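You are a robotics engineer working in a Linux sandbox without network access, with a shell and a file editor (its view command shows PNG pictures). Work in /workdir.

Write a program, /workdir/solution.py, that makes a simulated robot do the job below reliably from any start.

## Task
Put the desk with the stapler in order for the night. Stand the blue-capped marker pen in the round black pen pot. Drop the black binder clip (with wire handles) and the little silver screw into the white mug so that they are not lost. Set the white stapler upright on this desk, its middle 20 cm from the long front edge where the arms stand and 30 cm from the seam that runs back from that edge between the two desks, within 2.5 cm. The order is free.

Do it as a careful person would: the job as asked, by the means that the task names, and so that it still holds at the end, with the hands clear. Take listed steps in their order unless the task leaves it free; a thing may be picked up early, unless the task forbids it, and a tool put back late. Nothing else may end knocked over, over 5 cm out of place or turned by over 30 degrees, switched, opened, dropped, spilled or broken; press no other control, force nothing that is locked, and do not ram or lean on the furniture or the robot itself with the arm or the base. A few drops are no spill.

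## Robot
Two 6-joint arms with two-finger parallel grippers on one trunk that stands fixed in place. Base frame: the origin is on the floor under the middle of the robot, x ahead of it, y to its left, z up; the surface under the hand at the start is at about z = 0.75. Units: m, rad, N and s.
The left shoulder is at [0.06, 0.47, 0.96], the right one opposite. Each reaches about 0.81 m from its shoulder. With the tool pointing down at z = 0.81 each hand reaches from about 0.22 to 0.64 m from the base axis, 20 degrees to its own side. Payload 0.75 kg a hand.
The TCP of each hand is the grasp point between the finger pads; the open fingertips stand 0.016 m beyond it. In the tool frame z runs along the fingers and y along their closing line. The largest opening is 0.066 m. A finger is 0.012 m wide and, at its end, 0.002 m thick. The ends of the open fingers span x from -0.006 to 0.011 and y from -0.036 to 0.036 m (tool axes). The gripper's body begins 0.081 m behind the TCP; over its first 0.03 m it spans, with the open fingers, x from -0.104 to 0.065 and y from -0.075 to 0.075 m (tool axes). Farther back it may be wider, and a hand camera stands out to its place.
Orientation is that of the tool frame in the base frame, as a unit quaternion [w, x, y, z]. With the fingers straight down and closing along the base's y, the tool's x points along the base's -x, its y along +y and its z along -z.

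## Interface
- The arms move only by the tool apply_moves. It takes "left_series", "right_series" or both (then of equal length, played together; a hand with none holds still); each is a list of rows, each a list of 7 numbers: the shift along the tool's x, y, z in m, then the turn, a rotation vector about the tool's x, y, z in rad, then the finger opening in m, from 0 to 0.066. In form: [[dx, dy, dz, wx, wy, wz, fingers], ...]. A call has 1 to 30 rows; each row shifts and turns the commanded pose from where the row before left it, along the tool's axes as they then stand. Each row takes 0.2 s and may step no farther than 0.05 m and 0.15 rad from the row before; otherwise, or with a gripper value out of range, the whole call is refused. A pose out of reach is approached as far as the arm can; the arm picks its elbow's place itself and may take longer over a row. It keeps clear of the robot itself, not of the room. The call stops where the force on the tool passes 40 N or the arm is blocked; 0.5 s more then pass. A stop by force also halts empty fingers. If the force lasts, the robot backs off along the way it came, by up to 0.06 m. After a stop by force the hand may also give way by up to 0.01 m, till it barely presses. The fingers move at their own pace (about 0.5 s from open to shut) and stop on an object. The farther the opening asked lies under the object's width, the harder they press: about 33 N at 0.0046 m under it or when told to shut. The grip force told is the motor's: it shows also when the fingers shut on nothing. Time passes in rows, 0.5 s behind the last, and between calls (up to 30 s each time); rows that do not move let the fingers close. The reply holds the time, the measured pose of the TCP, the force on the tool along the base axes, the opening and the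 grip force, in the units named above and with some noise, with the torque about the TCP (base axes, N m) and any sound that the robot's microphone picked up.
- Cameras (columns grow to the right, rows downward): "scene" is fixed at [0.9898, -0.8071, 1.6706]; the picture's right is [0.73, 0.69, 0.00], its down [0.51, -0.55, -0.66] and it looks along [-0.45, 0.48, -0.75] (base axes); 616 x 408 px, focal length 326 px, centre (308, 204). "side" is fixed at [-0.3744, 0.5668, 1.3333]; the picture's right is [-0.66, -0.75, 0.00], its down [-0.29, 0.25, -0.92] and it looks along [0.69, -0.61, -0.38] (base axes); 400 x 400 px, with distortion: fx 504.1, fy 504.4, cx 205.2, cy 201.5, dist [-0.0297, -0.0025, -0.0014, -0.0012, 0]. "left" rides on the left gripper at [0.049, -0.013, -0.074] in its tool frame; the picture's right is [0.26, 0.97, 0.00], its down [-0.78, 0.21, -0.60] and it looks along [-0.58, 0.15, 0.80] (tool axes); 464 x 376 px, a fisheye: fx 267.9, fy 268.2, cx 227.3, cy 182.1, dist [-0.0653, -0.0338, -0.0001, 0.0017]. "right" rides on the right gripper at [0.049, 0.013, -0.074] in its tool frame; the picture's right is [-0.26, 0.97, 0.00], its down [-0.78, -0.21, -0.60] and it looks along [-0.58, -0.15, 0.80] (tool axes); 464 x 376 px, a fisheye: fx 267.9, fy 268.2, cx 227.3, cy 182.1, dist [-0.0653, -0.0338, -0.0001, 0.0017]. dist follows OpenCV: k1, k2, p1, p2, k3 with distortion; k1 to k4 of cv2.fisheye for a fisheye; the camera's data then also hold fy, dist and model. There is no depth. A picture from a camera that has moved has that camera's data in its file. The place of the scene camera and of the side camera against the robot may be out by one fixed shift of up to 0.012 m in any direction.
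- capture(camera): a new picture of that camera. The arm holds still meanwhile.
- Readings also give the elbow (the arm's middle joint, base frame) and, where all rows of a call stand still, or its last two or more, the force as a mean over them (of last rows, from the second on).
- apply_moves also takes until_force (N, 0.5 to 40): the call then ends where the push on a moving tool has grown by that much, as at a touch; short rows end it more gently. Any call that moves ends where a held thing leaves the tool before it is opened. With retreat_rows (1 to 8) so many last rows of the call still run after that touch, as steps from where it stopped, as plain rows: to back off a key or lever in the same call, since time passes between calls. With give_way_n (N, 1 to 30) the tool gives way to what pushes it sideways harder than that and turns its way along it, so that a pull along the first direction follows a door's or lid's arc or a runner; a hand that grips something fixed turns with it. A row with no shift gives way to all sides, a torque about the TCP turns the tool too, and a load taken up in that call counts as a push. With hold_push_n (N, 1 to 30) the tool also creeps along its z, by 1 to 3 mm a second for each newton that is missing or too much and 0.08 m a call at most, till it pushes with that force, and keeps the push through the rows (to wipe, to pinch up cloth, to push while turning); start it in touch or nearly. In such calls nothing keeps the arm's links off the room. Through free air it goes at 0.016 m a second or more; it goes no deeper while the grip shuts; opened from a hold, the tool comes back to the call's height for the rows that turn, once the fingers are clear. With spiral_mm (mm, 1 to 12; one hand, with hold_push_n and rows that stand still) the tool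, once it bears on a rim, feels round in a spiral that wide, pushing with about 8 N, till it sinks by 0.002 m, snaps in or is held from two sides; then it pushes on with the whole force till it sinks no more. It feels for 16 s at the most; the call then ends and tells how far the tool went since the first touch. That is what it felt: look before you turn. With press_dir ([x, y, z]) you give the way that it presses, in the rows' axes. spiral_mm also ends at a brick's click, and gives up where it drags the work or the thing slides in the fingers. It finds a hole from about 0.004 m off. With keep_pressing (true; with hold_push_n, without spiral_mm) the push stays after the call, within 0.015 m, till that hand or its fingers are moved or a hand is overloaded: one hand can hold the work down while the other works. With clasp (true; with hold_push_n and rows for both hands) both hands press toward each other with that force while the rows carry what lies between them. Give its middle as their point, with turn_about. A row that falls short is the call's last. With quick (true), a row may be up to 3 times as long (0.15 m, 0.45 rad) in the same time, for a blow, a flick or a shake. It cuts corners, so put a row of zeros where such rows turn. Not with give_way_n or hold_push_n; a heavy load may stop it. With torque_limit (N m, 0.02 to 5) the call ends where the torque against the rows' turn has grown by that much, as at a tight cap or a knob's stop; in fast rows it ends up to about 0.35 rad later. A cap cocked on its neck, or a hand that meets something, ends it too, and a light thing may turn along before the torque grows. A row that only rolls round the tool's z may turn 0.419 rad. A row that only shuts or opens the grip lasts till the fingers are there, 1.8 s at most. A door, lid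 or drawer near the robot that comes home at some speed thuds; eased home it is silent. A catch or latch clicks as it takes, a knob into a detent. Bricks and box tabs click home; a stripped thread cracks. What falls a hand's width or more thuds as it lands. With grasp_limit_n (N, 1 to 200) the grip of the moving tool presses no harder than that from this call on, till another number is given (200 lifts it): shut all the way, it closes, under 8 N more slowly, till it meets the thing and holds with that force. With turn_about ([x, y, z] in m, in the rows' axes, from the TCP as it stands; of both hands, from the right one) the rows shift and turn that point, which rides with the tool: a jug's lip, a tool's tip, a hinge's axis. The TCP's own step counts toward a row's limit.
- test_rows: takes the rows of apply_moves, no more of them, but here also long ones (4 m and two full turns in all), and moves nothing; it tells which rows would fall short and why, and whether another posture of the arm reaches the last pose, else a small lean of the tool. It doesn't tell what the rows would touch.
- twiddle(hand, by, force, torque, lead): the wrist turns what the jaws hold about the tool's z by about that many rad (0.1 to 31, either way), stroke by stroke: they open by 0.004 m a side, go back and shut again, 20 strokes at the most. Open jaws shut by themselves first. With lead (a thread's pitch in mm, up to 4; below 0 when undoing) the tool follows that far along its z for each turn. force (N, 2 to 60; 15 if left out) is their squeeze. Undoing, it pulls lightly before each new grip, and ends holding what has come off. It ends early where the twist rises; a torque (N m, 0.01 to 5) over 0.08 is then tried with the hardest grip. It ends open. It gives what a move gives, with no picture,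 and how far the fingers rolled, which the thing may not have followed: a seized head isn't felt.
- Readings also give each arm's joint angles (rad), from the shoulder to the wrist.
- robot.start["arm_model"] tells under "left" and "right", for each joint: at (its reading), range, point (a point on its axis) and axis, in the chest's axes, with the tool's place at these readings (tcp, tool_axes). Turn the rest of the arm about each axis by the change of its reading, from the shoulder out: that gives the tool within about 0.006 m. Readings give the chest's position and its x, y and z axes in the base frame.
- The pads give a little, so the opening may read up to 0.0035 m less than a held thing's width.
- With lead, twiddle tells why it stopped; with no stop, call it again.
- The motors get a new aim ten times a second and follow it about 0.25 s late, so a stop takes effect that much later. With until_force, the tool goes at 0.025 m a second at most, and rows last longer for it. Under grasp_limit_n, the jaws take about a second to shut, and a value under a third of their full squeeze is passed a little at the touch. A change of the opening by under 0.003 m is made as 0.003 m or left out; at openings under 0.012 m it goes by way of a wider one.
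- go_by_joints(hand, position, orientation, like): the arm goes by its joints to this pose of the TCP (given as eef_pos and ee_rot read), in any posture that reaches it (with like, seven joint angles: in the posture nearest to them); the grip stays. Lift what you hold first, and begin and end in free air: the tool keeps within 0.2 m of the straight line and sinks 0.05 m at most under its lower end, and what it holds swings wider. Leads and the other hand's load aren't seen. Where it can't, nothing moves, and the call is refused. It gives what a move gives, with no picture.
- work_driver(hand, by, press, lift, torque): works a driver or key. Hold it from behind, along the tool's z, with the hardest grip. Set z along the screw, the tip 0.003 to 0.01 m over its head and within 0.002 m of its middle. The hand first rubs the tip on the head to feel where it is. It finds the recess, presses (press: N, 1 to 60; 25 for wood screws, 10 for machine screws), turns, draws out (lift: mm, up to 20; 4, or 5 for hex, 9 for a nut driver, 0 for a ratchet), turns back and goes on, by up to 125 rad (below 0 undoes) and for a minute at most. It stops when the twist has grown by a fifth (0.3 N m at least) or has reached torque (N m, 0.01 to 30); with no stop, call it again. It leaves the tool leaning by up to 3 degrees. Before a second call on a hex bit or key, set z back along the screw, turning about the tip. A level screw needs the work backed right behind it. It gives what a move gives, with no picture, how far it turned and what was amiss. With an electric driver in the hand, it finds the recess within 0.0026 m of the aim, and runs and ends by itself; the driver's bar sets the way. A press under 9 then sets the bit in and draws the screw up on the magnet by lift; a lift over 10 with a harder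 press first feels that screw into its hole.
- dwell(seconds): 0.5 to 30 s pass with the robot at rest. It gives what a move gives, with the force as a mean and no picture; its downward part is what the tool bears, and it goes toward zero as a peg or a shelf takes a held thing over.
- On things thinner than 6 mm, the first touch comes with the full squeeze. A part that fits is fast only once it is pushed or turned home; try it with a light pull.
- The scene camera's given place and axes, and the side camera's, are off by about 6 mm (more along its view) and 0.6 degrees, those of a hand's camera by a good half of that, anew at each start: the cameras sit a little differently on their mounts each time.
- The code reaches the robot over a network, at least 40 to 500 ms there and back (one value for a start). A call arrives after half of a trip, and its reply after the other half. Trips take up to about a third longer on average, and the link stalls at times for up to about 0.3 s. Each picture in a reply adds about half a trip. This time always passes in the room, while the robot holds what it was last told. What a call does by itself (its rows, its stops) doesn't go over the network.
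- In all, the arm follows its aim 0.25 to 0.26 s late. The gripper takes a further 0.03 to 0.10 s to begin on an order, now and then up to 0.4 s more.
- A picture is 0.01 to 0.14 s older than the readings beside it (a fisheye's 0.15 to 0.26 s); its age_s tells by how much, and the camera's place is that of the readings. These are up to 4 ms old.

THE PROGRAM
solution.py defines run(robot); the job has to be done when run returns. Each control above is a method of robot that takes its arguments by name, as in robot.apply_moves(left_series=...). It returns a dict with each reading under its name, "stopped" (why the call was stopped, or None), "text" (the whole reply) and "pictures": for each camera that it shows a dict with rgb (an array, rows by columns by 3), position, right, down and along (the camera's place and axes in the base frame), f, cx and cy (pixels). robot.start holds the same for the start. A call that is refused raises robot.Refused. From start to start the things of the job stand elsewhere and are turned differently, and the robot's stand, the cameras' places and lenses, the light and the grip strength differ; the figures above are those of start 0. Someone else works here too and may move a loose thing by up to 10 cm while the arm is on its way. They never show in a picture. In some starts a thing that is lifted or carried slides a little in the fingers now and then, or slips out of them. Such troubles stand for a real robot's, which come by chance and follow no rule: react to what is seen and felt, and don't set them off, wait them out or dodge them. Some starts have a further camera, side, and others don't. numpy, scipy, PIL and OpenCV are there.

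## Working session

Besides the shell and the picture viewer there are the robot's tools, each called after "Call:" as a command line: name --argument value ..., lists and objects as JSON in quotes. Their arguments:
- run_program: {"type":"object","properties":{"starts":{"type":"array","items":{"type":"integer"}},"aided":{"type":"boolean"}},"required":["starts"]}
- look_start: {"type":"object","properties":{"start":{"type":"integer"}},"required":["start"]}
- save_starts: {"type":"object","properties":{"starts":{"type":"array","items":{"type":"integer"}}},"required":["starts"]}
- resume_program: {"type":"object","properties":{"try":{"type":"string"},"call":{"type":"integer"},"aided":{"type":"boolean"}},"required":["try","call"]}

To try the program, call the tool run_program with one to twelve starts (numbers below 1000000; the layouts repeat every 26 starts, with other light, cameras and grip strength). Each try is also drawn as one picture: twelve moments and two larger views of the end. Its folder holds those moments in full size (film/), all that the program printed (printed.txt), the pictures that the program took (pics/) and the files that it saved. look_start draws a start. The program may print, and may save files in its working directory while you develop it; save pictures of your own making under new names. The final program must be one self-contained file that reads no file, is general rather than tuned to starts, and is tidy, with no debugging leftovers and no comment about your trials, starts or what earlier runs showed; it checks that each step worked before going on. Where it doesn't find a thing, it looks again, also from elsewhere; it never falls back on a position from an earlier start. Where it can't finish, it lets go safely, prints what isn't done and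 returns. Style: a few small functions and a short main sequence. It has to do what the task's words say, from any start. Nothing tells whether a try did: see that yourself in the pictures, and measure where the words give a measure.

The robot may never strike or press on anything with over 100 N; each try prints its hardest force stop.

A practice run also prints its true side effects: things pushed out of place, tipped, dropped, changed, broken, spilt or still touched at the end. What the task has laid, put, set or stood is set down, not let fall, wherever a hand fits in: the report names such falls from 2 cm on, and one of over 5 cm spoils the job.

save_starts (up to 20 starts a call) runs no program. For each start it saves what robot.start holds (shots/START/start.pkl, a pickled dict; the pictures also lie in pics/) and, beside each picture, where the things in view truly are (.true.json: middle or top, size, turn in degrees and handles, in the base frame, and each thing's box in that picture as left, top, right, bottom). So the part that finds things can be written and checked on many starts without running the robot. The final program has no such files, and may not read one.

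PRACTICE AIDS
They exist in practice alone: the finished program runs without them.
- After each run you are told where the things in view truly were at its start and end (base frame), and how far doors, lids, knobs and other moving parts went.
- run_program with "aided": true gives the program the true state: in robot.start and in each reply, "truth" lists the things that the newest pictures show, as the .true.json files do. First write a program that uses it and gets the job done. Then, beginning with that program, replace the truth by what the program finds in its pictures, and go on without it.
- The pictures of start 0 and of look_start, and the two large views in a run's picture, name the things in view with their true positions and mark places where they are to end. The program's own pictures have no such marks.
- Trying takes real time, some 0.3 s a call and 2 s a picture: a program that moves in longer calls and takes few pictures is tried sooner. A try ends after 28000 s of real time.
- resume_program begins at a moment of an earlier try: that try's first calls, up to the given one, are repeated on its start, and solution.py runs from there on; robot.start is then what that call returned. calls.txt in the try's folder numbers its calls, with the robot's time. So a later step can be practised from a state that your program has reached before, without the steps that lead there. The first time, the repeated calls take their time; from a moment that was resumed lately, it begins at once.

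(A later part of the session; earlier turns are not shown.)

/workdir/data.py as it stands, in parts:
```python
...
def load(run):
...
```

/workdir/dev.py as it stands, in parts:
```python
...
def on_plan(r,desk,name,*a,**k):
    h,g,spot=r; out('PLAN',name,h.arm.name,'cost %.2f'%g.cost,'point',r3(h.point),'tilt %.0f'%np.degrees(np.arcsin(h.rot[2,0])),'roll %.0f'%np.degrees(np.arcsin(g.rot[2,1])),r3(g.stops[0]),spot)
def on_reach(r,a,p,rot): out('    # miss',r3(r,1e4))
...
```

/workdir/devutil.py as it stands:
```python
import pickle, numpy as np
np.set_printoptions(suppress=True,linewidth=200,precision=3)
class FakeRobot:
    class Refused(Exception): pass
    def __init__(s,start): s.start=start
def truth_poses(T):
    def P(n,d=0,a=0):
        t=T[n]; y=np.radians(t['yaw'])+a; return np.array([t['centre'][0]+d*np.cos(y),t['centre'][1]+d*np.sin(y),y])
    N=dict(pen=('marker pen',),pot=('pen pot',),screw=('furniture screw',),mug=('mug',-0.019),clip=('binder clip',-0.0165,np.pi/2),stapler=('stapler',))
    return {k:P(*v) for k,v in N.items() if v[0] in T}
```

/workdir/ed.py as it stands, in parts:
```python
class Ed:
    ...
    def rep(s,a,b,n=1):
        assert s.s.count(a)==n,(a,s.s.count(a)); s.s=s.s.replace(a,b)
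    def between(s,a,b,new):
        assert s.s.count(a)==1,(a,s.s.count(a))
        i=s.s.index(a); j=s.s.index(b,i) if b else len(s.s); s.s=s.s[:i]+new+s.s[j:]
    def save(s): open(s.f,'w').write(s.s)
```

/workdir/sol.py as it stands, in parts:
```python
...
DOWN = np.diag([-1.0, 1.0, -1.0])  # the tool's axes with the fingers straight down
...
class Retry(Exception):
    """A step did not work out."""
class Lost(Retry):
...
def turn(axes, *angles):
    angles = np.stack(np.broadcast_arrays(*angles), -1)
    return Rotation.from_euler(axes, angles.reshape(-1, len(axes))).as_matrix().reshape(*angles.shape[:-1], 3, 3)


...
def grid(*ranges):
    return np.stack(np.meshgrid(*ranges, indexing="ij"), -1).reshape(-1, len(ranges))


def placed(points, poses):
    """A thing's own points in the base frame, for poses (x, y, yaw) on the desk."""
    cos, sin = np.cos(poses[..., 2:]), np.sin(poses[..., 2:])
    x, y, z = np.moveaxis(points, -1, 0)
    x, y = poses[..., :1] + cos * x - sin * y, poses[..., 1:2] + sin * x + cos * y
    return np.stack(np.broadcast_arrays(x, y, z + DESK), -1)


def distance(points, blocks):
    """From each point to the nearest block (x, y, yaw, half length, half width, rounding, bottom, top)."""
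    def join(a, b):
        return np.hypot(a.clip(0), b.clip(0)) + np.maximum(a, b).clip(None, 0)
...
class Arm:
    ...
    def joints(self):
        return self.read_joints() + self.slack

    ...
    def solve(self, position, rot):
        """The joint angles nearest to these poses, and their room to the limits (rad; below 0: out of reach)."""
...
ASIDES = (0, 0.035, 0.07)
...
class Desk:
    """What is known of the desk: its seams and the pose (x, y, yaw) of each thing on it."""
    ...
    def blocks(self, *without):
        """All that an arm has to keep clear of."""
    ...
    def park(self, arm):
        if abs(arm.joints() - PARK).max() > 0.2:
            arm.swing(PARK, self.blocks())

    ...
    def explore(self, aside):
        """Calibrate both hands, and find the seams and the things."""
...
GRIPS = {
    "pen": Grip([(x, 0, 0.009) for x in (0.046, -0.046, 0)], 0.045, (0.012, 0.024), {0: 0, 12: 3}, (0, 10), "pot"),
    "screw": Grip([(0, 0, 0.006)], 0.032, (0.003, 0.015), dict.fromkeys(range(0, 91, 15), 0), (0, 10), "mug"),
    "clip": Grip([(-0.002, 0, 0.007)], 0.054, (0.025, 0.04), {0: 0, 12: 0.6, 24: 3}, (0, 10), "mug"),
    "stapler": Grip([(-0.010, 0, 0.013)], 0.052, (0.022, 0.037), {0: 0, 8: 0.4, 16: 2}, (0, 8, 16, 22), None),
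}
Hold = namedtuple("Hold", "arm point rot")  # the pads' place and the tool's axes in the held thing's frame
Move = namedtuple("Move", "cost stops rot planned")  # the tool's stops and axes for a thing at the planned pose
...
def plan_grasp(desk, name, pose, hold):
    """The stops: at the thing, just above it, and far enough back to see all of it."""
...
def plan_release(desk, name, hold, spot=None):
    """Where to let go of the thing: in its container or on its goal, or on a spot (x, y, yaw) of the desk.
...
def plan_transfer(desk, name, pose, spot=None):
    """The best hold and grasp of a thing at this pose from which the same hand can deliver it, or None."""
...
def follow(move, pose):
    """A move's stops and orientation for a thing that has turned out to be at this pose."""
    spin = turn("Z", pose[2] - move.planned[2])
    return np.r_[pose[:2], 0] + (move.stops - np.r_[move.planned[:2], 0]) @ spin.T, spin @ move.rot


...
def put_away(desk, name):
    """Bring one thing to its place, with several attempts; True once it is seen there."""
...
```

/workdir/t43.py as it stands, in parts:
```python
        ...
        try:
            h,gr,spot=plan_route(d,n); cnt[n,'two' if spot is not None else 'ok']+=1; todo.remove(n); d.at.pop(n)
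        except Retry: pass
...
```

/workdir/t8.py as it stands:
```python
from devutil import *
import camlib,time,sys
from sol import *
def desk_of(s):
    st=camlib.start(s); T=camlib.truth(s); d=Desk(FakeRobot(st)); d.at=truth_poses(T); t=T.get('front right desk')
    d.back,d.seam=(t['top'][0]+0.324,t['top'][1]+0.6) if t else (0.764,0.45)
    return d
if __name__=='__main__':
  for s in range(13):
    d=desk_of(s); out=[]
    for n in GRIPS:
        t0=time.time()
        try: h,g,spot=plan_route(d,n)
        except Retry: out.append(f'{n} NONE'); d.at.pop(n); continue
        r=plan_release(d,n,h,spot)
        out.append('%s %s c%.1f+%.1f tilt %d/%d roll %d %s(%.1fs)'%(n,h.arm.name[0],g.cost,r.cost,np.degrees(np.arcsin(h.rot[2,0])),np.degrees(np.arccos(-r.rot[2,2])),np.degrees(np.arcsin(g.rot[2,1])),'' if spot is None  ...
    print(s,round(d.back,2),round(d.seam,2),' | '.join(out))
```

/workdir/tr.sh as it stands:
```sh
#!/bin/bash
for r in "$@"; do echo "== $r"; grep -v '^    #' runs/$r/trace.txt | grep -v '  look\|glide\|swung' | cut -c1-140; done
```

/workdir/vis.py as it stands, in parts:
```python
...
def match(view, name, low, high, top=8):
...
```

```bash
cd /workdir && cat > t55.py <<'E'
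import glob,re,pickle,os,numpy as np
rows=[]
for f in sorted(glob.glob('runs/01[4-9]*/trace.txt')):
    if not os.path.exists(f.replace('trace.txt','calls.pkl')): continue
    C={n:(k,r) for n,name,k,r in pickle.load(open(f.replace('trace.txt','calls.pkl'),'rb'))}
    L=[l.rstrip() for l in open(f)]
    for i,l in enumerate(L):
        if l.startswith(('PLAN','PICKED')):
            j=next((j for j in range(i+1,len(L)) if L[j].startswith(('PICKED','RETRY','PLAN','PUT_IN','SET_DOWN'))),None)
            if j is None: continue
            e=[];st=0
            for s in L[i:j]:
                m=re.match(r'\s+#(\d+) t\d+ (\w+) (\w)',s)
                if m and m[2]=='apply':
                    h='left' if m[3]=='l' else 'right'; r=C[int(m[1])][1]; e.append(r[h+'_joint angles'][3]); st+=bool(r['stopped'])
            if e:
                b=min(e)-np.arctan(.2); spare=0.599-np.sqrt(.306**2+.09+2*.306*.3*np.cos(b))
                rows.append((spare,f[5:-10],l[:48],len(e),st,L[j][:50]))
for r in sorted(rows)[:42]: print('%.3f'%r[0],*r[1:])
print(len(rows))
E
python t55.py
```

```text
-0.001 019_start78 PLAN pen right cost 1.25 point (-46,0,9) tilt -2 15 2 RETRY in pick something is in the way above the pe
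-0.000 019_start78 PLAN clip left cost 1.26 point (-2,0,7) tilt 32  26 0 RETRY in pick the fingers came down on something
0.001 019_start78 PLAN pen right cost 0.89 point (-46,0,9) tilt -8 40 4 PICKED pen w 15.6
0.003 019_start78 PICKED clip w 31.2 18 1 PUT_IN clip None
0.004 018_start64 PICKED pen w 15.5 53 2 PUT_IN pen None
0.005 018_start79 PLAN pen right cost 4.33 point (-46,0,9) tilt -4 1 0 RETRY in pick the pen is not where it was
0.007 019_start61 PLAN clip left cost 1.32 point (-2,0,7) tilt 32  34 0 PICKED clip w 30.9
0.009 015_start12 PLAN stapler left cost 2.53 point (-10,0,17) til 32 0 PICKED stapler w 31.3
0.010 016_start35 PLAN clip left cost 1.58 point (-2,0,7) tilt 32  35 0 PICKED clip w 31.0
0.010 019_start105 PLAN stapler left cost 2.56 point (-10,0,13) til 37 0 PICKED stapler w 31.4
0.010 016_start35 PLAN stapler left cost 3.29 point (-10,0,17) til 31 0 PICKED stapler w 31.0
0.010 019_start105 PLAN pen left cost 1.32 point (-46,0,9) tilt -32 30 0 PICKED pen w 15.4
0.010 019_start80 PLAN stapler left cost 1.69 point (-10,0,13) til 33 0 PICKED stapler w 31.1
0.010 016_start28 PLAN stapler left cost 2.07 point (-10,0,17) til 30 0 PICKED stapler w 32.0
0.011 016_start11 PLAN stapler left cost 2.27 point (-10,0,17) til 30 0 PICKED stapler w 32.1
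0.011 019_start61 PLAN stapler left cost 4.04 point (-10,0,13) til 30 0 PICKED stapler w 32.6
0.012 014_start8 PLAN stapler left cost 2.70 point (-10,0,17) til 23 0 RETRY in pick the fingers came down on something
0.012 015_start10 PLAN clip left cost 0.91 point (-2,0,7) tilt 24  31 0 PICKED clip w 31.0
0.012 019_start80 PLAN clip left cost 1.03 point (-2,0,7) tilt 24  32 0 PICKED clip w 31.4
0.012 016_start27 PLAN pen right cost 2.30 point (-46,0,9) tilt -3 14 0 RETRY in pick the pen is not where it was
0.012 016_start38 PLAN stapler left cost 2.66 point (-10,0,17) til 30 0 PICKED stapler w 32.0
0.013 016_start38 PICKED pen w 15.5 38 0 PUT_IN pen None
0.013 015_start11 PLAN stapler left cost 2.27 point (-10,0,17) til 31 0 PICKED stapler w 31.1
0.014 015_start12 PICKED stapler w 31.3 1 1 RETRY in reach the left arm was stopped: stopped i
0.014 015_start0 PLAN clip left cost 1.76 point (-2,0,7) tilt 32  31 0 PICKED clip w 30.7
0.014 017_start62 PLAN clip left cost 0.85 point (-2,0,7) tilt 24  33 0 PICKED clip w 30.9
0.014 019_start90 PLAN stapler left cost 3.09 point (-10,0,13) til 29 0 PICKED stapler w 31.8
0.015 016_start27 PLAN stapler left cost 2.75 point (-10,0,17) til 30 0 PICKED stapler w 31.4
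0.015 017_start53 PLAN stapler left cost 2.72 point (-10,0,17) til 30 0 PICKED stapler w 31.7
0.015 016_start36 PLAN clip left cost 0.85 point (-2,0,7) tilt 24  29 0 PICKED clip w 31.0
0.016 017_start52 PLAN clip left cost 1.72 point (-2,0,7) tilt 32  32 0 PICKED clip w 30.8
0.016 019_start82 PLAN stapler left cost 2.13 point (-10,0,13) til 30 0 PICKED stapler w 31.0
0.016 019_start90 PICKED pen w 15.6 39 0 PUT_IN pen None
0.017 017_start54 PLAN stapler left cost 1.54 point (-10,0,17) til 32 0 PICKED stapler w 31.2
0.017 015_start12 PLAN stapler left cost 2.76 point (-10,0,17) til 31 0 PICKED stapler w 31.0
0.017 017_start53 PLAN pen right cost 2.19 point (-46,0,9) tilt -3 14 0 RETRY in pick the pen is not where it was
0.017 017_start54 PLAN clip left cost 0.99 point (-2,0,7) tilt 24  30 0 PICKED clip w 31.2
0.019 018_start79 PLAN stapler left cost 3.25 point (-10,0,17) til 31 0 PICKED stapler w 30.8
0.019 016_start28 PLAN stapler left cost 1.62 point (-10,0,17) til 14 0 RETRY in pick something is in the way above the st
0.019 017_start56 PLAN stapler left cost 1.72 point (-10,0,17) til 31 0 PICKED stapler w 31.0
0.019 017_start60 PLAN stapler left cost 2.90 point (-10,0,17) til 34 0 PICKED stapler w 31.8
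0.019 016_start28 PLAN clip left cost 1.09 point (-2,0,7) tilt 24  30 0 PICKED clip w 31.2
324
```

```bash
cd /workdir && cp sol.py sol_v7.py && cat ed.py && cat > e11.py <<'E'
from ed import Ed
e=Ed()
e.rep('*[(0.06, y, 0, 0, 0, 0.085, 0.85, 1.0)','*[(0.06, y, 0, 0, 0, 0.12, 0.85, 1.0)')
e.rep('''    costs = costs[able] + 60 * (0.025 - gap).clip(0) + 3 * (0.25 - room[able].min(1)).clip(0)
    costs += np.where(gap < 0, np.inf, 0.03 * abs(joints[able, 0] - arm.joints()).sum(1))
    best = costs.argmin()
    return Move(costs[best], stops[able][best], rots[able][best], planned) if gap[best] >= 0 else None
''','''    costs = costs[able] + 0.03 * abs(joints[able, 0] - arm.joints()).sum(1)
    costs += np.interp(gap, [-0.012, -0.001, 0, 0.025], [20, 10, 1.5, 0], left=np.inf)
    costs += np.interp(room[able].min(1), [0, 0.06, 0.25], [4, 0.6, 0])
    best = costs.argmin()
    return Move(costs[best], stops[able][best], rots[able][best], planned) if costs[best] < np.inf else None
''')
e.rep('''Move = namedtuple("Move", "cost stops rot planned")  # the tool's stops and axes for a thing at the planned pose
''','''Move = namedtuple("Move", "cost stops rot planned")  # the tool's stops and axes for a thing at the planned pose
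Plan = namedtuple("Plan", "cost hold grasp spot")  # with a spot, the thing is set down there for a second grasp
AWKWARD = 5  # the cost from which it pays to take a thing later, or in two grasps
''')
e.between('def plan_transfer(','def follow(','''def plan_transfer(desk, name, pose, spot=None):
    """The best hold and grasp of a thing at this pose from which the same hand can deliver it."""
    plans, grip = [Plan(np.inf, None, None, spot)], GRIPS[name]
    arms = desk.arms[:1] if spot is None and not grip.home else desk.arms
    points = grip.points[:2] if spot is None else grip.points[-1:]
    for arm, point, flip, tilt in itertools.product(arms, points, (0, np.pi), np.radians(np.arange(-56, 57, 8))):
        hold = Hold(arm, np.array(point), turn("ZY", flip, tilt) @ DOWN)
        grasp = plan_grasp(desk, name, pose, hold)
        release = grasp and plan_release(desk, name, hold, spot)
        if release:
            failures = sum(old.arm is arm and (old.point == point).all() and np.allclose(old.rot, hold.rot, atol=0.2)
                           for old, place in desk.tried if np.linalg.norm((place - pose)[:2]) < 0.02)
            plans.append(Plan(grasp.cost + release.cost + 0.5 * failures, hold, grasp, spot))
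    return min(plans, key=lambda plan: plan.cost)


def plan_route(desk, name):
    """The plan to deliver a thing, or, where that is easier, to bring it to a free spot first."""
    pose, others = desk.at[name], desk.blocks(name)
    direct = plan_transfer(desk, name, pose)
    if direct.cost > AWKWARD:
        spots = grid(np.arange(0.34, 0.55, 0.1), np.arange(-0.16, 0.25, 0.08), np.arange(4) * np.pi / 2)
        room = distance(placed(np.zeros((1, 3)), spots)[:, 0], others).clip(None, 0.15)
        for spot in spots[np.argsort(0.1 * abs(spots[:, 1]) - room)[:24]]:
            first = plan_transfer(desk, name, pose, spot)
            if first.cost + 2 < direct.cost and plan_transfer(desk, name, spot).cost < min(direct.cost - 2, 8):
                return first
    if not direct.grasp:
        desk.misses.append((name, pose))
        raise Retry(f"no way to take the {name}")
    return direct


''')
e.rep('        hold, grasp, spot = plan_route(desk, name)','        _, hold, grasp, spot = plan_route(desk, name)')
e.rep('{0: 0, 12: 0.6, 24: 3}, (0, 10), "mug")','{0: 0, 12: 0.6, 24: 3, 36: 6, 48: 9}, (0, 10), "mug")')
e.rep('''def run(robot):
    desk = Desk(robot)
''','''def awkward(desk, name):
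    return name not in desk.at or plan_transfer(desk, name, desk.at[name]).cost > AWKWARD


def run(robot):
    desk = Desk(robot)
''')
e.rep('''            for _ in range(2):
                undone = [''','''            undone.sort(key=lambda name: awkward(desk, name))
            for _ in range(2):
                undone = [''')
e.save()
E
python e11.py && sed -i 's/h,g,spot=r;/_,h,g,spot=r;/' dev.py && sed -i 's/try: h,g,spot=plan_route/try: _,h,g,spot=plan_route/' t8.py && sed -i "s/h,gr,spot=plan_route(d,n); cnt\[n,'two' if spot is not None else 'ok'\]/c,h,gr,spot=plan_route(d,n); cnt[n,'two' if spot is not None else 'ok' if c<5 else 'awk' if c<10 else 'tight']/" t43.py && grep -n "def follow" -B3 -A3 sol.py && (python t8.py > v/t8.txt & python t43.py 0 120; wait; cat v/t8.txt)
```

```text
class Ed:
    def __init__(s,f='sol.py'): s.f=f; s.s=open(f).read()
    def rep(s,a,b,n=1):
        assert s.s.count(a)==n,(a,s.s.count(a)); s.s=s.s.replace(a,b)
    def between(s,a,b,new):
        assert s.s.count(a)==1,(a,s.s.count(a))
        i=s.s.index(a); j=s.s.index(b,i) if b else len(s.s); s.s=s.s[:i]+new+s.s[j:]
    def save(s): open(s.f,'w').write(s.s)
784-    return direct
785-
786-
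787:def follow(move, pose):
788-    """A move's stops and orientation for a thing that has turned out to be at this pose."""
789-    spin = turn("Z", pose[2] - move.planned[2])
790-    return np.r_[pose[:2], 0] + (move.stops - np.r_[move.planned[:2], 0]) @ spin.T, spin @ move.rot
18 clip moved None 0.764 0.45 {'mug': [0.495, 0.303, -0.155], 'pot': [0.427, -0.085, 1.484], 'clip': [0.603, -0.018, 2.817]}
52 clip moved None 0.764 0.45 {'mug': [0.351, 0.308, 2.943], 'pot': [0.498, -0.014, -1.61], 'clip': [0.612, -0.02, -0.165]}
76 pen moved None 0.714 0.45 {'mug': [0.462, 0.396, -1.201], 'pot': [0.491, -0.242, -1.739], 'pen': [0.17, 0.101, -1.711]}
[(('clip', 'NONE'), 2), (('clip', 'awk'), 5), (('clip', 'ok'), 103), (('clip', 'tight'), 5), (('clip', 'two'), 5), (('pen', 'NONE'), 1), (('pen', 'ok'), 113), (('pen', 'tight'), 3), (('pen', 'two'), 3), (('screw', 'awk'), 1), (('screw', 'ok'), 115), (('screw', 'tight'), 4), (('stapler', 'awk'), 11), (('stapler', 'ok'), 108), (('stapler', 'tight'), 1)]
0 0.71 0.4 pen r c0.3+1.8 tilt -24/65 roll 0 (0.7s) | screw l c0.1+0.0 tilt 0/0 roll 0 (0.8s) | clip l c2.4+0.2 tilt 40/9 roll 0 (0.3s) | stapler l c2.7+0.0 tilt 24/23 roll 0 (0.1s)
1 0.76 0.45 pen r c0.3+3.7 tilt 24/65 roll 0 (0.5s) | screw l c0.1+0.1 tilt 0/0 roll 0 (0.6s) | clip l c0.1+0.1 tilt 0/0 roll 0 (0.4s) | stapler l c3.4+0.1 tilt -32/31 roll 8 (0.1s)
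2 0.81 0.45 pen r c0.6+2.8 tilt -8/81 roll 0 (0.5s) | screw l c0.1+0.1 tilt 0/0 roll 0 (0.7s) | clip l c1.1+0.2 tilt 32/1 roll 0 (0.2s) | stapler l c2.7+0.1 tilt 32/31 roll -8 (0.1s)
3 0.76 0.5 pen l c0.4+1.9 tilt -24/65 roll 0 (0.5s) | screw l c0.1+0.1 tilt 0/0 roll 0 (0.7s) | clip l c0.6+0.1 tilt -8/8 roll 0 (0.4s) | stapler l c1.6+0.1 tilt 24/23 roll 0 (0.1s)
4 0.76 0.5 pen l c0.4+2.2 tilt -24/65 roll 0 (0.4s) | screw l c0.3+0.1 tilt 16/0 roll 0 (0.7s) | clip l c1.3+0.2 tilt 24/8 roll 0 (0.6s) | stapler l c1.9+0.1 tilt 32/31 roll 0 (0.1s)
5 0.76 0.45 pen r c0.8+1.4 tilt -40/49 roll 0 (0.5s) | screw l c0.1+0.1 tilt 0/0 roll 0 (0.6s) | clip l c0.1+0.1 tilt 8/8 roll 0 (0.5s) | stapler l c2.5+0.1 tilt 32/31 roll -8 (0.1s)
6 0.71 0.45 pen r c0.5+1.6 tilt -32/57 roll 0 (0.5s) | screw l c2.6+0.3 tilt 40/9 roll 0 (0.4s) | clip l c0.1+0.1 tilt 0/0 roll 0 (0.5s) | stapler l c1.4+0.1 tilt 24/23 roll 0 (0.1s)
7 0.76 0.5 pen l c0.3+2.2 tilt -24/65 roll 0 (0.4s) | screw l c1.2+0.1 tilt -16/0 roll 0 (0.7s) | clip l c0.1+0.1 tilt 0/0 roll 0 (0.6s) | stapler l c1.4+0.1 tilt 24/23 roll 0 (0.1s)
8 0.76 0.45 pen r c0.2+2.2 tilt -16/73 roll 0 (0.6s) | screw l c0.1+0.1 tilt 0/0 roll 0 (0.7s) | clip l c0.5+0.2 tilt 24/8 roll 0 (0.3s) | stapler l c3.4+0.1 tilt 32/31 roll -8 (0.1s)
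9 0.81 0.45 pen r c0.6+1.6 tilt -32/57 roll 0 (0.4s) | screw l c0.1+0.1 tilt 0/0 roll 0 (0.6s) | clip l c2.1+0.2 tilt 32/1 roll 0 (0.3s) | stapler l c5.1+0.4 tilt 40/39 roll -22 (1.5s)
10 0.71 0.45 pen r c1.4+1.6 tilt -32/58 roll 0 (0.6s) | screw l c0.1+0.1 tilt 0/0 roll 0 (0.6s) | clip l c1.1+0.2 tilt 32/1 roll 0 (0.2s) | stapler l c1.3+0.1 tilt 32/31 roll 0 (0.2s)
11 0.76 0.45 pen r c0.4+2.0 tilt -24/65 roll 0 (0.3s) | screw l c0.5+0.2 tilt 24/8 roll 0 (0.6s) | clip l c0.3+0.1 tilt -8/8 roll 0 (0.4s) | stapler l c2.1+0.0 tilt 24/23 roll 0 (0.1s)
12 0.76 0.45 pen l c3.0+0.1 tilt 16/15 roll 10 [0.34  0.    4.712](1.1s) | screw l c0.1+0.1 tilt 0/0 roll 0 (0.6s) | clip l c0.1+0.1 tilt 0/0 roll 0 (0.5s) | stapler l c3.5+0.1 tilt 32/31 roll -16 (0.1s)
```

```bash
cd /workdir && sed -i 's/\[0, 0.06, 0.25\], \[4, 0.6, 0\]/[0, 0.04, 0.25], [3, 0.6, 0]/' sol.py && cat > t56.py <<'E'
from t8 import *
for s in range(13):
    d=desk_of(s); out=[]
    for n in GRIPS:
        c,h,g,spot=plan_route(d,n); r=plan_release(d,n,h,spot)
        sp=lambda m:h.arm.solve(m.stops,m.rot)[1].min()*200
        out.append('%s %s c%.1f+%.1f t%d r%d sp%.0f/%.0f%s'%(n[:3],h.arm.name[0],g.cost,r.cost,np.degrees(np.arcsin(h.rot[2,0])),np.degrees(np.arcsin(g.rot[2,1])),sp(g),sp(r),'' if spot is None else ' TWO direct %.1f'%plan_transfer(d,n,d.at[n]).cost)); d.at.pop(n)
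    print(s,' | '.join(out))
E
python t56.py
```

```text
0 pen r c0.3+1.8 t-24 r0 sp60/52 | scr l c0.1+0.0 t0 r0 sp107/142 | cli r c0.2+2.2 t8 r0 sp59/9 | sta l c2.6+0.0 t24 r0 sp12/61
1 pen r c0.3+3.7 t24 r0 sp53/49 | scr l c0.1+0.1 t0 r0 sp110/50 | cli l c0.1+0.1 t0 r0 sp72/50 | sta l c3.1+0.1 t-32 r8 sp9/67
2 pen r c0.6+2.8 t-8 r0 sp43/65 | scr l c0.1+0.1 t0 r0 sp95/154 | cli l c1.0+0.2 t32 r0 sp21/144 | sta l c2.6+0.1 t32 r-8 sp14/57
3 pen l c0.4+1.9 t-24 r0 sp77/55 | scr l c0.1+0.1 t0 r0 sp75/131 | cli l c0.6+0.1 t-8 r0 sp32/113 | sta l c1.5+0.1 t24 r0 sp23/80
4 pen l c0.4+2.2 t-24 r0 sp54/32 | scr l c0.3+0.1 t16 r0 sp80/145 | cli l c1.3+0.2 t24 r0 sp29/110 | sta l c1.9+0.1 t32 r0 sp28/56
5 pen r c0.8+1.4 t-40 r0 sp108/56 | scr l c0.1+0.1 t0 r0 sp110/65 | cli l c0.1+0.1 t8 r0 sp48/54 | sta l c2.4+0.1 t32 r-8 sp12/53
6 pen r c0.5+1.6 t-32 r0 sp64/93 | scr l c2.6+0.3 t40 r0 sp138/130 | cli l c0.1+0.1 t0 r0 sp82/142 | sta l c1.3+0.1 t24 r0 sp40/77
7 pen l c0.3+2.2 t-24 r0 sp78/32 | scr l c1.2+0.1 t-16 r0 sp62/121 | cli l c0.1+0.1 t0 r0 sp86/133 | sta l c1.3+0.1 t24 r0 sp23/76
8 pen r c0.2+2.2 t-16 r0 sp59/68 | scr l c0.1+0.1 t0 r0 sp91/140 | cli l c0.5+0.2 t24 r0 sp41/170 | sta l c3.3+0.1 t32 r-7 sp11/48
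9 pen r c0.6+1.6 t-32 r0 sp72/56 | scr l c0.1+0.1 t0 r0 sp96/69 | cli l c2.1+0.2 t32 r0 sp22/73 | sta l c4.8+0.1 t32 r-22 sp8/57
10 pen r c1.4+1.6 t-32 r0 sp75/51 | scr l c0.1+0.1 t0 r0 sp74/99 | cli l c1.1+0.2 t32 r0 sp14/105 | sta l c1.3+0.1 t32 r0 sp65/53
11 pen r c0.4+2.0 t-24 r0 sp117/43 | scr l c0.5+0.2 t24 r0 sp128/52 | cli l c0.3+0.1 t-8 r0 sp59/111 | sta l c2.0+0.0 t24 r0 sp14/71
12 pen l c2.7+2.4 t-24 r-10 sp94/17 | scr l c0.1+0.1 t0 r0 sp96/93 | cli l c0.1+0.1 t0 r0 sp55/100 | sta l c3.4+0.1 t32 r-16 sp15/66
```

```bash
cd /workdir && cat t13.py; grep -h "PLAN stapler" runs/01[3-9]*/trace.txt | awk '{print $5,$9,$11,$12}' | sort -k4 | tr '\n' ';'; echo; grep -c "not where it was" runs/01[3-9]*/trace.txt | grep -v ":0" | wc -l; grep -h "RETRY in pick.*not where" runs/01[3-9]*/trace.txt | sort | uniq -c; ls runs/*/views.pkl | wc -l
```

```text
import pickle,sys,glob
from devutil import *
for run in sys.argv[1:]:
    st,V,LOG=pickle.load(open(f'runs/{run}/views.pkl','rb')); last={}
    for i,d in enumerate(V):
        T={t['name']:t for t in d['truth'] or []}
        for n,p in truth_poses(T).items():
            held=len(d.get('load',[]))>0
            if n in last and np.linalg.norm(p[:2]-last[n][1][:2])>0.008 and (n in('mug','pot') or not(held or last[n][2])) and np.linalg.norm(p[:2]-last[n][1][:2])<0.11: print(run,n,'view',last[n][0],'->',i,'from',(last[n][1][:2]*1e3).round(),((p-last[n][1])*[1e3,1e3,57]).round(),'cam',np.round(V[last[n][0]]['picture']['position'],2),np.round(d['picture']['position'],2))
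            last[n]=(i,p,held)
1.28 32 -0 (562,265,771);1.33 8 0 (563,261,774);1.22 32 -0 (564,264,771);1.16 24 0 (568,151,768);1.26 24 0 (568,155,772);1.29 24 0 (570,156,772);1.55 -24 0 (572,147,776);3.34 24 -8 (584,100,769);3.33 32 -8 (584,99,771);2.77 32 -0 (585,96,771);1.76 24 0 (610,203,772);1.76 24 0 (610,204,772);1.38 32 -0 (611,104,771);1.43 32 -0 (611,108,771);2.56 -32 0 (612,107,772);0.79 24 0 (612,201,768);0.77 24 0 (612,202,772);2.72 -32 8 (613,105,776);0.78 24 0 (613,202,772);0.81 24 0 (613,205,772);2.75 -32 8 (614,104,776);3.25 -32 0 (614,109,776);2.19 40 0 (615,196,770);2.53 32 -0 (617,95,771);2.27 16 -8 (618,178,773);2.27 24 0 (618,179,772);1.72 24 0 (618,191,772);1.43 -24 0 (618,219,776);1.40 24 0 (618,224,772);3.05 40 0 (619,94,770);3.20 -24 0 (620,167,776);2.13 24 0 (620,189,768);3.09 32 -8 (620,93,768);2.66 32 -8 (621,93,771);2.76 32 -0 (624,92,771);2.69 32 -0 (630,140,771);2.90 32 -0 (630,142,771);2.70 -40 0 (634,135,776);1.54 32 -0 (660,204,771);1.62 32 -0 (661,205,771);1.69 32 -0 (662,204,767);4.04 32 -16 (663,121,771);1.64 32 -0 (663,204,771);3.29 32 -16 (664,121,771);2.07 32 -8 (682,239,771);
12
      4 RETRY in pick the clip is not where it was
     15 RETRY in pick the pen is not where it was
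40
```

```bash
cd /workdir && python t13.py $(ls -d runs/01[3-9]*/views.pkl | cut -d/ -f2) 2>&1 | cut -c1-100
```

```text
015_start0 mug view 12 -> 13 from [347. 224.] [87. 45. -1.] cam [0.67 0.43 1.  ] [0.27 0.41 0.99]
016_start27 pen view 15 -> 16 from [ 261. -160.] [  1. -93.   2.] cam [ 0.37 -0.02  0.88] [ 0.35 -0.
016_start28 stapler view 35 -> 36 from [667. 193.] [21. 34.  1.] cam [0.66 0.26 0.93] [0.25 0.36 1.1
017_start52 pen view 15 -> 16 from [349. -49.] [ 3. 53.  8.] cam [0.22 0.04 0.9 ] [0.26 0.02 0.84]
017_start53 pen view 15 -> 16 from [ 261. -160.] [ 10. -92.  13.] cam [ 0.36 -0.02  0.88] [ 0.35 -0.
017_start57 clip view 27 -> 28 from [395.  30.] [-63. -56.  -3.] cam [ 0.39 -0.    0.93] [ 0.38 -0.0
019_start105 clip view 41 -> 42 from [448. 140.] [  1.  85. -19.] cam [0.4  0.16 0.93] [0.41 0.16 0.
019_start84 mug view 12 -> 13 from [451. 311.] [44. 28.  0.] cam [0.67 0.47 1.  ] [0.28 0.46 0.99]
```

```bash
cd /workdir && cat > e12.py <<'E'
from ed import Ed
e=Ed()
e.between('def awkward(',None,'''def agenda(desk, done):
    """What is left to do, awkward things last. The stapler stands free, so it is checked after any other thing."""
    def awkward(name):
        seen = name in desk.at and GRIPS[name].home in (*desk.at, None)
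        return not seen or plan_transfer(desk, name, desk.at[name]).cost > AWKWARD
    names = sorted((name for name in done if not done[name]), key=awkward)
    return [*names, "stapler"] if names and names[-1] != "stapler" else names


def run(robot):
    desk, done = Desk(robot), dict.fromkeys(GRIPS, False)
    for aside in ASIDES:
        with suppress(Retry):
            desk.explore(aside)
            for _ in range(2):
                for name in agenda(desk, done):
                    done[name] = put_away(desk, name)
            break
    for arm in desk.arms:
        with suppress(Retry):
            desk.park(arm)
    for name in done:
        if not done[name]:
            print(f"Not done: the {name} was not seen in its place.")
''')
e.save()
E
python e12.py && python -c "import sol" && awk 'length>120' sol.py | wc -l; cat solution.py
```

```text
0
import sys
sys.path.insert(0, '/workdir')
from dev import run
```

Call:
run_program --starts '[104,137,139,142,136,141]' --aided true

```text
start 104: the program ran to its end; ended at 642 s after 442 calls; force stops 0; side effects: none; picture: runs/020_start104/film.png
truly, at the start (base frame, m): marker pen middle [0.349, -0.049, 0.759], turned -33.0 degrees; pen pot middle [0.38, -0.264, 0.799], turned -50.0 degrees; furniture screw middle [0.312, 0.106, 0.756], turned -69.0 degrees; mug middle [0.344, 0.243, 0.797], turned 99.0 degrees; binder clip middle [0.451, -0.094, 0.758], turned 171.0 degrees; stapler middle [0.586, 0.076, 0.763], turned -80.0 degrees; front right desk top [0.39, -0.2, 0.75], turned -90.0 degrees; stapler arm middle [0.586, 0.074, 0.792], turned to 0.0 degrees (shut 0.0, open 7.0); staple magazine middle [0.586, 0.077, 0.771], turned to -0.0 degrees (shut 0.0, open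 6.0); camera ball head middle [0.643, 0.111, 0.767], turned -90.0 degrees; ball head thumb screw middle [0.646, 0.14, 0.768], turned to 0.0 degrees (shut 0.0, open 180.0); phone stand cradle middle [0.658, 0.012, 0.787], turned to 0.0 degrees (shut 0.0, open 50.0); ball head camera plate middle [0.667, 0.092, 0.767], turned to -0.0 degrees (shut 0.0, open 120.0); phone stand middle [0.654, 0.009, 0.76], turned -81.0 degrees
truly, at the end (base frame, m): marker pen middle [0.384, -0.263, 0.822], turned -68.0 degrees; pen pot middle [0.38, -0.264, 0.799], turned -50.0 degrees; mug middle [0.344, 0.243, 0.797], turned 99.0 degrees; binder clip middle [0.347, 0.226, 0.759], turned 28.0 degrees; stapler middle [0.29, 0.101, 0.763], turned 165.0 degrees; front right desk top [0.39, -0.2, 0.75], turned -90.0 degrees
truly, parts that move: stapler arm turns from 0 (shut) to 7 (open) degrees: 0 at the start, 0 to 0 on the way, 0 at the end; staple magazine turns from 0 (shut) to 6 (open) degrees: -0 at the start, -0 to -0 on the way, -0 at the end; ball head thumb screw turns from 0 (shut) to 180 (open) degrees: 0 at the start, 0 to 0 on the way, 0 at the end; phone stand cradle turns from 0 (shut) to 50 (open) degrees: 0 at the start, 0 to 0 on the way, 0 at the end; ball head camera plate turns from 0 (shut) to 120 (open) degrees: -0 at the start, -0 to 0.4 on the way, 0.3 at the end; clamp jaw slides from 0 (shut) to 32 (open) mm: -0 at the start, -0 to -0 on the way, -0 at the end
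the clip is not where it was
the fingers came down on something

start 137: the program ran to its end; ended at 412 s after 303 calls; force stops 0; side effects: none; picture: runs/020_start137/film.png
truly, at the start (base frame, m): marker pen middle [0.34, -0.039, 0.759], turned -101.0 degrees; pen pot middle [0.607, -0.022, 0.799], turned 107.0 degrees; furniture screw middle [0.237, 0.395, 0.756], turned 32.0 degrees; mug middle [0.378, 0.379, 0.797], turned 11.0 degrees; binder clip middle [0.463, 0.176, 0.758], turned -157.0 degrees; stapler middle [0.617, 0.193, 0.763], turned -81.0 degrees; front right desk top [0.44, -0.1, 0.75], turned -90.0 degrees; stapler arm middle [0.617, 0.192, 0.792], turned to 0.0 degrees (shut 0.0, open 7.0); staple magazine middle [0.616, 0.195, 0.771], turned to -0.0 degrees (shut 0.0, open 6.0)
truly, at the end (base frame, m): marker pen middle [0.611, -0.018, 0.822], turned 46.0 degrees; pen pot middle [0.607, -0.022, 0.799], turned 107.0 degrees; furniture screw middle [0.369, 0.349, 0.762], turned -154.0 degrees; mug middle [0.378, 0.379, 0.797], turned 11.0 degrees; binder clip middle [0.363, 0.369, 0.765], turned -107.0 degrees; stapler middle [0.352, 0.2, 0.763], turned -148.0 degrees; front right desk top [0.44, -0.1, 0.75], turned -90.0 degrees; stapler arm middle [0.35, 0.199, 0.792], turned to -0.0 degrees (shut 0.0, open 7.0)
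truly, parts that move: stapler arm turns from 0 (shut) to 7 (open) degrees: 0 at the start, -0.1 to 0.3 on the way, -0 at the end; staple magazine turns from 0 (shut) to 6 (open) degrees: -0 at the start, -0 to 1.8 on the way, -0 at the end; ball head thumb screw turns from 0 (shut) to 180 (open) degrees: 0 at the start, 0 to 0 on the way, 0 at the end; phone stand cradle turns from 0 (shut) to 50 (open) degrees: 0 at the start, 0 to 0 on the way, 0 at the end; ball head camera plate turns from 0 (shut) to 120 (open) degrees: -0 at the start, -0 to -0 on the way, -0 at the end; clamp jaw slides from 0 (shut) to 32 (open) mm: -0 at the start, -0 to -0 on the way, -0 at the end

start 139: the program ran to its end; ended at 453 s after 322 calls; force stops 0; side effects: none; picture: runs/020_start139/film.png
truly, at the start (base frame, m): marker pen middle [0.36, -0.138, 0.759], turned -86.0 degrees; pen pot middle [0.557, -0.024, 0.799], turned -68.0 degrees; furniture screw middle [0.404, 0.309, 0.756], turned 62.0 degrees; mug middle [0.543, 0.41, 0.797], turned 163.0 degrees; binder clip middle [0.46, -0.02, 0.758], turned 95.0 degrees; stapler middle [0.672, 0.11, 0.763], turned -81.0 degrees; front right desk top [0.49, -0.15, 0.75], turned -90.0 degrees
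truly, at the end (base frame, m): marker pen middle [0.565, -0.021, 0.822], turned 19.0 degrees; pen pot middle [0.557, -0.024, 0.799], turned -68.0 degrees; furniture screw middle [0.538, 0.394, 0.764], turned -50.0 degrees; mug middle [0.544, 0.411, 0.797], turned 162.0 degrees; binder clip middle [0.558, 0.402, 0.765], turned 139.0 degrees; stapler middle [0.405, 0.148, 0.763], turned -150.0 degrees; front right desk top [0.49, -0.15, 0.75], turned -90.0 degrees
truly, parts that move: stapler arm turns from 0 (shut) to 7 (open) degrees: 0 at the start, 0 to 0 on the way, 0 at the end; staple magazine turns from 0 (shut) to 6 (open) degrees: -0 at the start, -0 to -0 on the way, -0 at the end; ball head thumb screw turns from 0 (shut) to 180 (open) degrees: 0 at the start, 0 to 0 on the way, 0 at the end; ball head camera plate turns from 0 (shut) to 120 (open) degrees: -0 at the start, -0 to -0 on the way, -0 at the end; phone stand cradle turns from 0 (shut) to 50 (open) degrees: 0 at the start, 0 to 0 on the way, 0 at the end; clamp jaw slides from 0 (shut) to 32 (open) mm: -0 at the start, -0 to -0 on the way, -0 at the end

start 142: the program ran to its end; ended at 376 s after 315 calls; force stops 0; side effects: none; picture: runs/020_start142/film.png
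truly, at the start (base frame, m): marker pen middle [0.227, 0.06, 0.759], turned -107.0 degrees; pen pot middle [0.482, -0.15, 0.799], turned -21.0 degrees; furniture screw middle [0.425, 0.183, 0.756], turned -53.0 degrees; mug middle [0.523, 0.403, 0.797], turned 120.0 degrees; binder clip middle [0.453, 0.098, 0.758], turned -71.0 degrees; stapler middle [0.624, 0.073, 0.763], turned -81.0 degrees; front right desk top [0.44, -0.15, 0.75], turned -90.0 degrees; stapler arm middle [0.624, 0.072, 0.792], turned to 0.0 degrees (shut 0.0, open 7.0); camera ball head middle [0.693, 0.161, 0.767], turned -90.0 degrees; ball head thumb screw middle [0.696, 0.19, 0.768], turned to 0.0 degrees (shut 0.0, open 180.0)
truly, at the end (base frame, m): marker pen middle [0.484, -0.148, 0.822], turned -73.0 degrees; pen pot middle [0.482, -0.15, 0.799], turned -21.0 degrees; furniture screw middle [0.544, 0.41, 0.762], turned 164.0 degrees; mug middle [0.523, 0.403, 0.797], turned 120.0 degrees; binder clip middle [0.524, 0.383, 0.782], turned -33.0 degrees; stapler middle [0.35, 0.152, 0.763], turned -165.0 degrees; front right desk top [0.44, -0.15, 0.75], turned -90.0 degrees
truly, parts that move: stapler arm turns from 0 (shut) to 7 (open) degrees: 0 at the start, 0 to 0 on the way, 0 at the end; ball head thumb screw turns from 0 (shut) to 180 (open) degrees: 0 at the start, 0 to 0 on the way, 0 at the end; staple magazine turns from 0 (shut) to 6 (open) degrees: -0 at the start, -0 to -0 on the way, -0 at the end; phone stand cradle turns from 0 (shut) to 50 (open) degrees: 0 at the start, 0 to 0 on the way, 0 at the end; ball head camera plate turns from 0 (shut) to 120 (open) degrees: -0 at the start, -0 to -0 on the way, -0 at the end; clamp jaw slides from 0 (shut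) to 32 (open) mm: -0 at the start, -0 to -0 on the way, -0 at the end

start 136: the program ran to its end; ended at 445 s after 310 calls; force stops 0; side effects: none; picture: runs/020_start136/film.png
truly, at the start (base frame, m): marker pen middle [0.276, -0.1, 0.759], turned -9.0 degrees; pen pot middle [0.446, -0.231, 0.799], turned -78.0 degrees; furniture screw middle [0.196, 0.377, 0.756], turned -132.0 degrees; mug middle [0.442, 0.329, 0.797], turned 119.0 degrees; binder clip middle [0.395, 0.094, 0.758], turned 155.0 degrees; stapler middle [0.572, 0.135, 0.763], turned -81.0 degrees; front right desk top [0.39, -0.15, 0.75], turned -90.0 degrees; stapler arm middle [0.572, 0.134, 0.792], turned to 0.0 degrees (shut 0.0, open 7.0); phone stand cradle middle [0.658, 0.062, 0.787], turned to 0.0 degrees (shut 0.0, open 50.0); phone stand middle [0.654, 0.059, 0.76], turned -81.0 degrees; camera ball head middle [0.643, 0.161, 0.767], turned -90.0 degrees; ball head thumb screw middle [0.646, 0.19, 0.768], turned to 0.0 degrees (shut 0.0, open 180.0)
truly, at the end (base frame, m): marker pen middle [0.447, -0.234, 0.822], turned -95.0 degrees; pen pot middle [0.446, -0.231, 0.799], turned -77.0 degrees; furniture screw middle [0.456, 0.288, 0.761], turned 178.0 degrees; mug middle [0.442, 0.329, 0.797], turned 120.0 degrees; binder clip middle [0.449, 0.31, 0.765], turned 157.0 degrees; stapler middle [0.295, 0.151, 0.763], turned -149.0 degrees; front right desk top [0.39, -0.15, 0.75], turned -90.0 degrees
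truly, parts that move: stapler arm turns from 0 (shut) to 7 (open) degrees: 0 at the start, 0 to 0 on the way, 0 at the end; phone stand cradle turns from 0 (shut) to 50 (open) degrees: 0 at the start, 0 to 0 on the way, 0 at the end; ball head thumb screw turns from 0 (shut) to 180 (open) degrees: 0 at the start, 0 to 0 on the way, 0 at the end; staple magazine turns from 0 (shut) to 6 (open) degrees: -0 at the start, -0 to -0 on the way, -0 at the end; ball head camera plate turns from 0 (shut) to 120 (open) degrees: -0 at the start, -0 to -0 on the way, 0 at the end; clamp jaw slides from 0 (shut) to 32 (open) mm: -0 at the start, -0 to -0 on the way, -0 at the end

start 141: the program ran to its end; ended at 360 s after 318 calls; force stops 0; side effects: none; picture: runs/020_start141/film.png
truly, at the start (base frame, m): marker pen middle [0.261, -0.133, 0.759], turned -44.0 degrees; pen pot middle [0.644, -0.059, 0.799], turned 114.0 degrees; furniture screw middle [0.241, 0.392, 0.756], turned -69.0 degrees; mug middle [0.509, 0.261, 0.797], turned 63.0 degrees; binder clip middle [0.462, 0.062, 0.758], turned -119.0 degrees; stapler middle [0.624, 0.157, 0.763], turned -81.0 degrees; front right desk top [0.44, -0.15, 0.75], turned -90.0 degrees; stapler arm middle [0.624, 0.156, 0.792], turned to 0.0 degrees (shut 0.0, open 7.0); staple magazine middle [0.623, 0.159, 0.771], turned to -0.0 degrees (shut 0.0, open 6.0); phone stand cradle middle [0.708, 0.062, 0.787], turned to 0.0 degrees (shut 0.0, open 50.0)
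truly, at the end (base frame, m): marker pen middle [0.649, -0.056, 0.822], turned 1.0 degrees; pen pot middle [0.644, -0.059, 0.799], turned 114.0 degrees; furniture screw middle [0.518, 0.231, 0.761], turned 78.0 degrees; mug middle [0.509, 0.261, 0.797], turned 63.0 degrees; binder clip middle [0.493, 0.24, 0.782], turned -1.0 degrees; stapler middle [0.349, 0.155, 0.763], turned 166.0 degrees; front right desk top [0.44, -0.15, 0.75], turned -90.0 degrees
truly, parts that move: stapler arm turns from 0 (shut) to 7 (open) degrees: 0 at the start, 0 to 0 on the way, 0 at the end; staple magazine turns from 0 (shut) to 6 (open) degrees: -0 at the start, -0 to -0 on the way, -0 at the end; phone stand cradle turns from 0 (shut) to 50 (open) degrees: 0 at the start, 0 to 0 on the way, 0 at the end; ball head thumb screw turns from 0 (shut) to 180 (open) degrees: 0 at the start, 0 to 0 on the way, 0 at the end; ball head camera plate turns from 0 (shut) to 120 (open) degrees: -0 at the start, -0 to -0 on the way, -0 at the end; clamp jaw slides from 0 (shut) to 32 (open) mm: -0 at the start, -0 to -0 on the way, -0 at the end
```

```bash
cd /workdir && ./tr.sh 020_start104 | grep -v "find [a-z]* [0-9]* 12\|handle" | sed -n '28,90p'
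```

```text
  feel True off (1,-1,16) herr (-1)
PICKED screw w 9.9
  find mug 23 1 -> (347,225) 0 deg score 0.89  err (0,1) 0
  feel False off (-0,0,-1) herr (-0)
  floor True
PUT_IN screw None
  find mug 25 1 -> (347,225) 0 deg score 0.89  err (0,0) 0
  new 197
PUT_AWAY screw True
  find mug 26 1 -> (346,225) 0 deg score 0.88  err (-1,0) 0
PLAN clip left cost 1.69 point (-2,0,7) tilt 32 roll -0 (451,-73,765) None
  find clip 27 1 -> (460,-82) 260 deg score 0.85  err (7,-5) -1
  feel False off (0,-1,-2) herr (-0)
  find clip 28 1 -> (477,-64) 238 deg score 0.20  err (41,-48) -22
RETRY in pick the clip is not where it was
BACKED OFF
  find mug 29 1 -> (347,224) 0 deg score 0.89  err (0,-0) 0
PLAN clip left cost 0.63 point (-2,0,7) tilt 16 roll 0 (438,-11,766) None
  find clip 42 1 -> (441,-22) 260 deg score 0.87  err (5,-5) -0
  feel False off (-0,-0,-1) herr (-0)
  find clip 43 1 -> (442,-22) 260 deg score 0.89  err (6,-5) 0
  feel True off (1,-1,17) herr (-0)
PICKED clip w 31.0
  find mug 44 1 -> (349,223) 0 deg score 0.85  err (2,-1) 0
  feel False off (-0,1,-1) herr (-1)
  floor True
PUT_IN clip None
  find mug 46 1 -> (347,225) 0 deg score 0.89  err (-0,1) 0
  new 1178
PUT_AWAY clip True
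  find stapler 47 3 -> (591,80) 280 deg score 0.76 next 0.25 err (5,4) -0
PLAN stapler left cost 3.83 point (-10,0,13) tilt 32 roll -8 (586,98,768) None
  feel False off (1,-1,-0) herr (-1)
  feel True off (4,-2,35) herr (-1)
RETRY in pick the fingers came down on something
BACKED OFF
  find stapler 63 3 -> (589,81) 279 deg score 0.78 next 0.27 err (3,5) -1
PLAN stapler left cost 4.13 point (-10,0,13) tilt 16 roll -16 (585,97,773) None
  feel False off (1,-2,-0) herr (-1)
  feel True off (2,-1,17) herr (-1)
PICKED stapler w 31.0
  feel True off (1,-2,22) herr (-1)
SET_DOWN stapler None
  find stapler 67 3 -> (294,100) 164 deg score 0.70 next 0.29 err (4,-1) -1
PUT_AWAY stapler True
end calls 442 clock 641.5 real 1078
```

```bash
cd /workdir && sed -i 's/0.054, (0.025, 0.04), {0: 0, 12/0.054, (0.008, 0.04), {0: 0, 12/' sol.py && grep -n '"clip": Grip' sol.py && cp sol.py sol_v8.py && cp sol.py solution.py && python -m pyflakes solution.py 2>&1 | head; python -c "import solution"; grep -n "open(\|import " solution.py; sed -n 985,1045p solution.py
```

```text
678:    "clip": Grip([(-0.002, 0, 0.007)], 0.054, (0.008, 0.04), {0: 0, 12: 0.6, 24: 3, 36: 6, 48: 9}, (0, 10), "mug"),
python3.13: No module named pyflakes
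7:import itertools
8:from collections import namedtuple
9:from contextlib import suppress
11:import cv2
12:import numpy as np
13:from scipy.ndimage import gaussian_filter1d, maximum_filter, minimum_filter
14:from scipy.spatial.transform import Rotation
    desk.at.pop(name, None)


def put_away(desk, name):
    """Bring one thing to its place, with several attempts; True once it is seen there."""
    home, before = GRIPS[name].home, None
    for _ in range(6):
        hold = origin = None
        try:
            if home:
                contents = look_into(desk, home)
                if before is not None and something_new(before, contents) > 10:
                    return True
                before = None
            if name not in desk.at:
                desk.search(name)
            if not home:
                desk.inspect(desk.arms[0], name)
                if np.linalg.norm(desk.at[name][:2] - desk.goal()) < 0.01:
                    return True
            hold, origin, spot = pick(desk, name)
            if spot is not None or not home:
                set_down(desk, name, hold, spot)
            else:
                before = contents
                put_in(desk, name, hold)
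        except Retry as trouble:
            print(trouble)
            back_off(desk, name, hold, origin)
            if isinstance(trouble, Lost):
                break
    return False


def agenda(desk, done):
    """What is left to do, awkward things last. The stapler stands free, so it is checked after any other thing."""
    def awkward(name):
        seen = name in desk.at and GRIPS[name].home in (*desk.at, None)
        return not seen or plan_transfer(desk, name, desk.at[name]).cost > AWKWARD
    names = sorted((name for name in done if not done[name]), key=awkward)
    return [*names, "stapler"] if names and names[-1] != "stapler" else names


def run(robot):
    desk, done = Desk(robot), dict.fromkeys(GRIPS, False)
    for aside in ASIDES:
        with suppress(Retry):
            desk.explore(aside)
            for _ in range(2):
                for name in agenda(desk, done):
                    done[name] = put_away(desk, name)
            break
    for arm in desk.arms:
        with suppress(Retry):
            desk.park(arm)
    for name in done:
        if not done[name]:
            print(f"Not done: the {name} was not seen in its place.")
```

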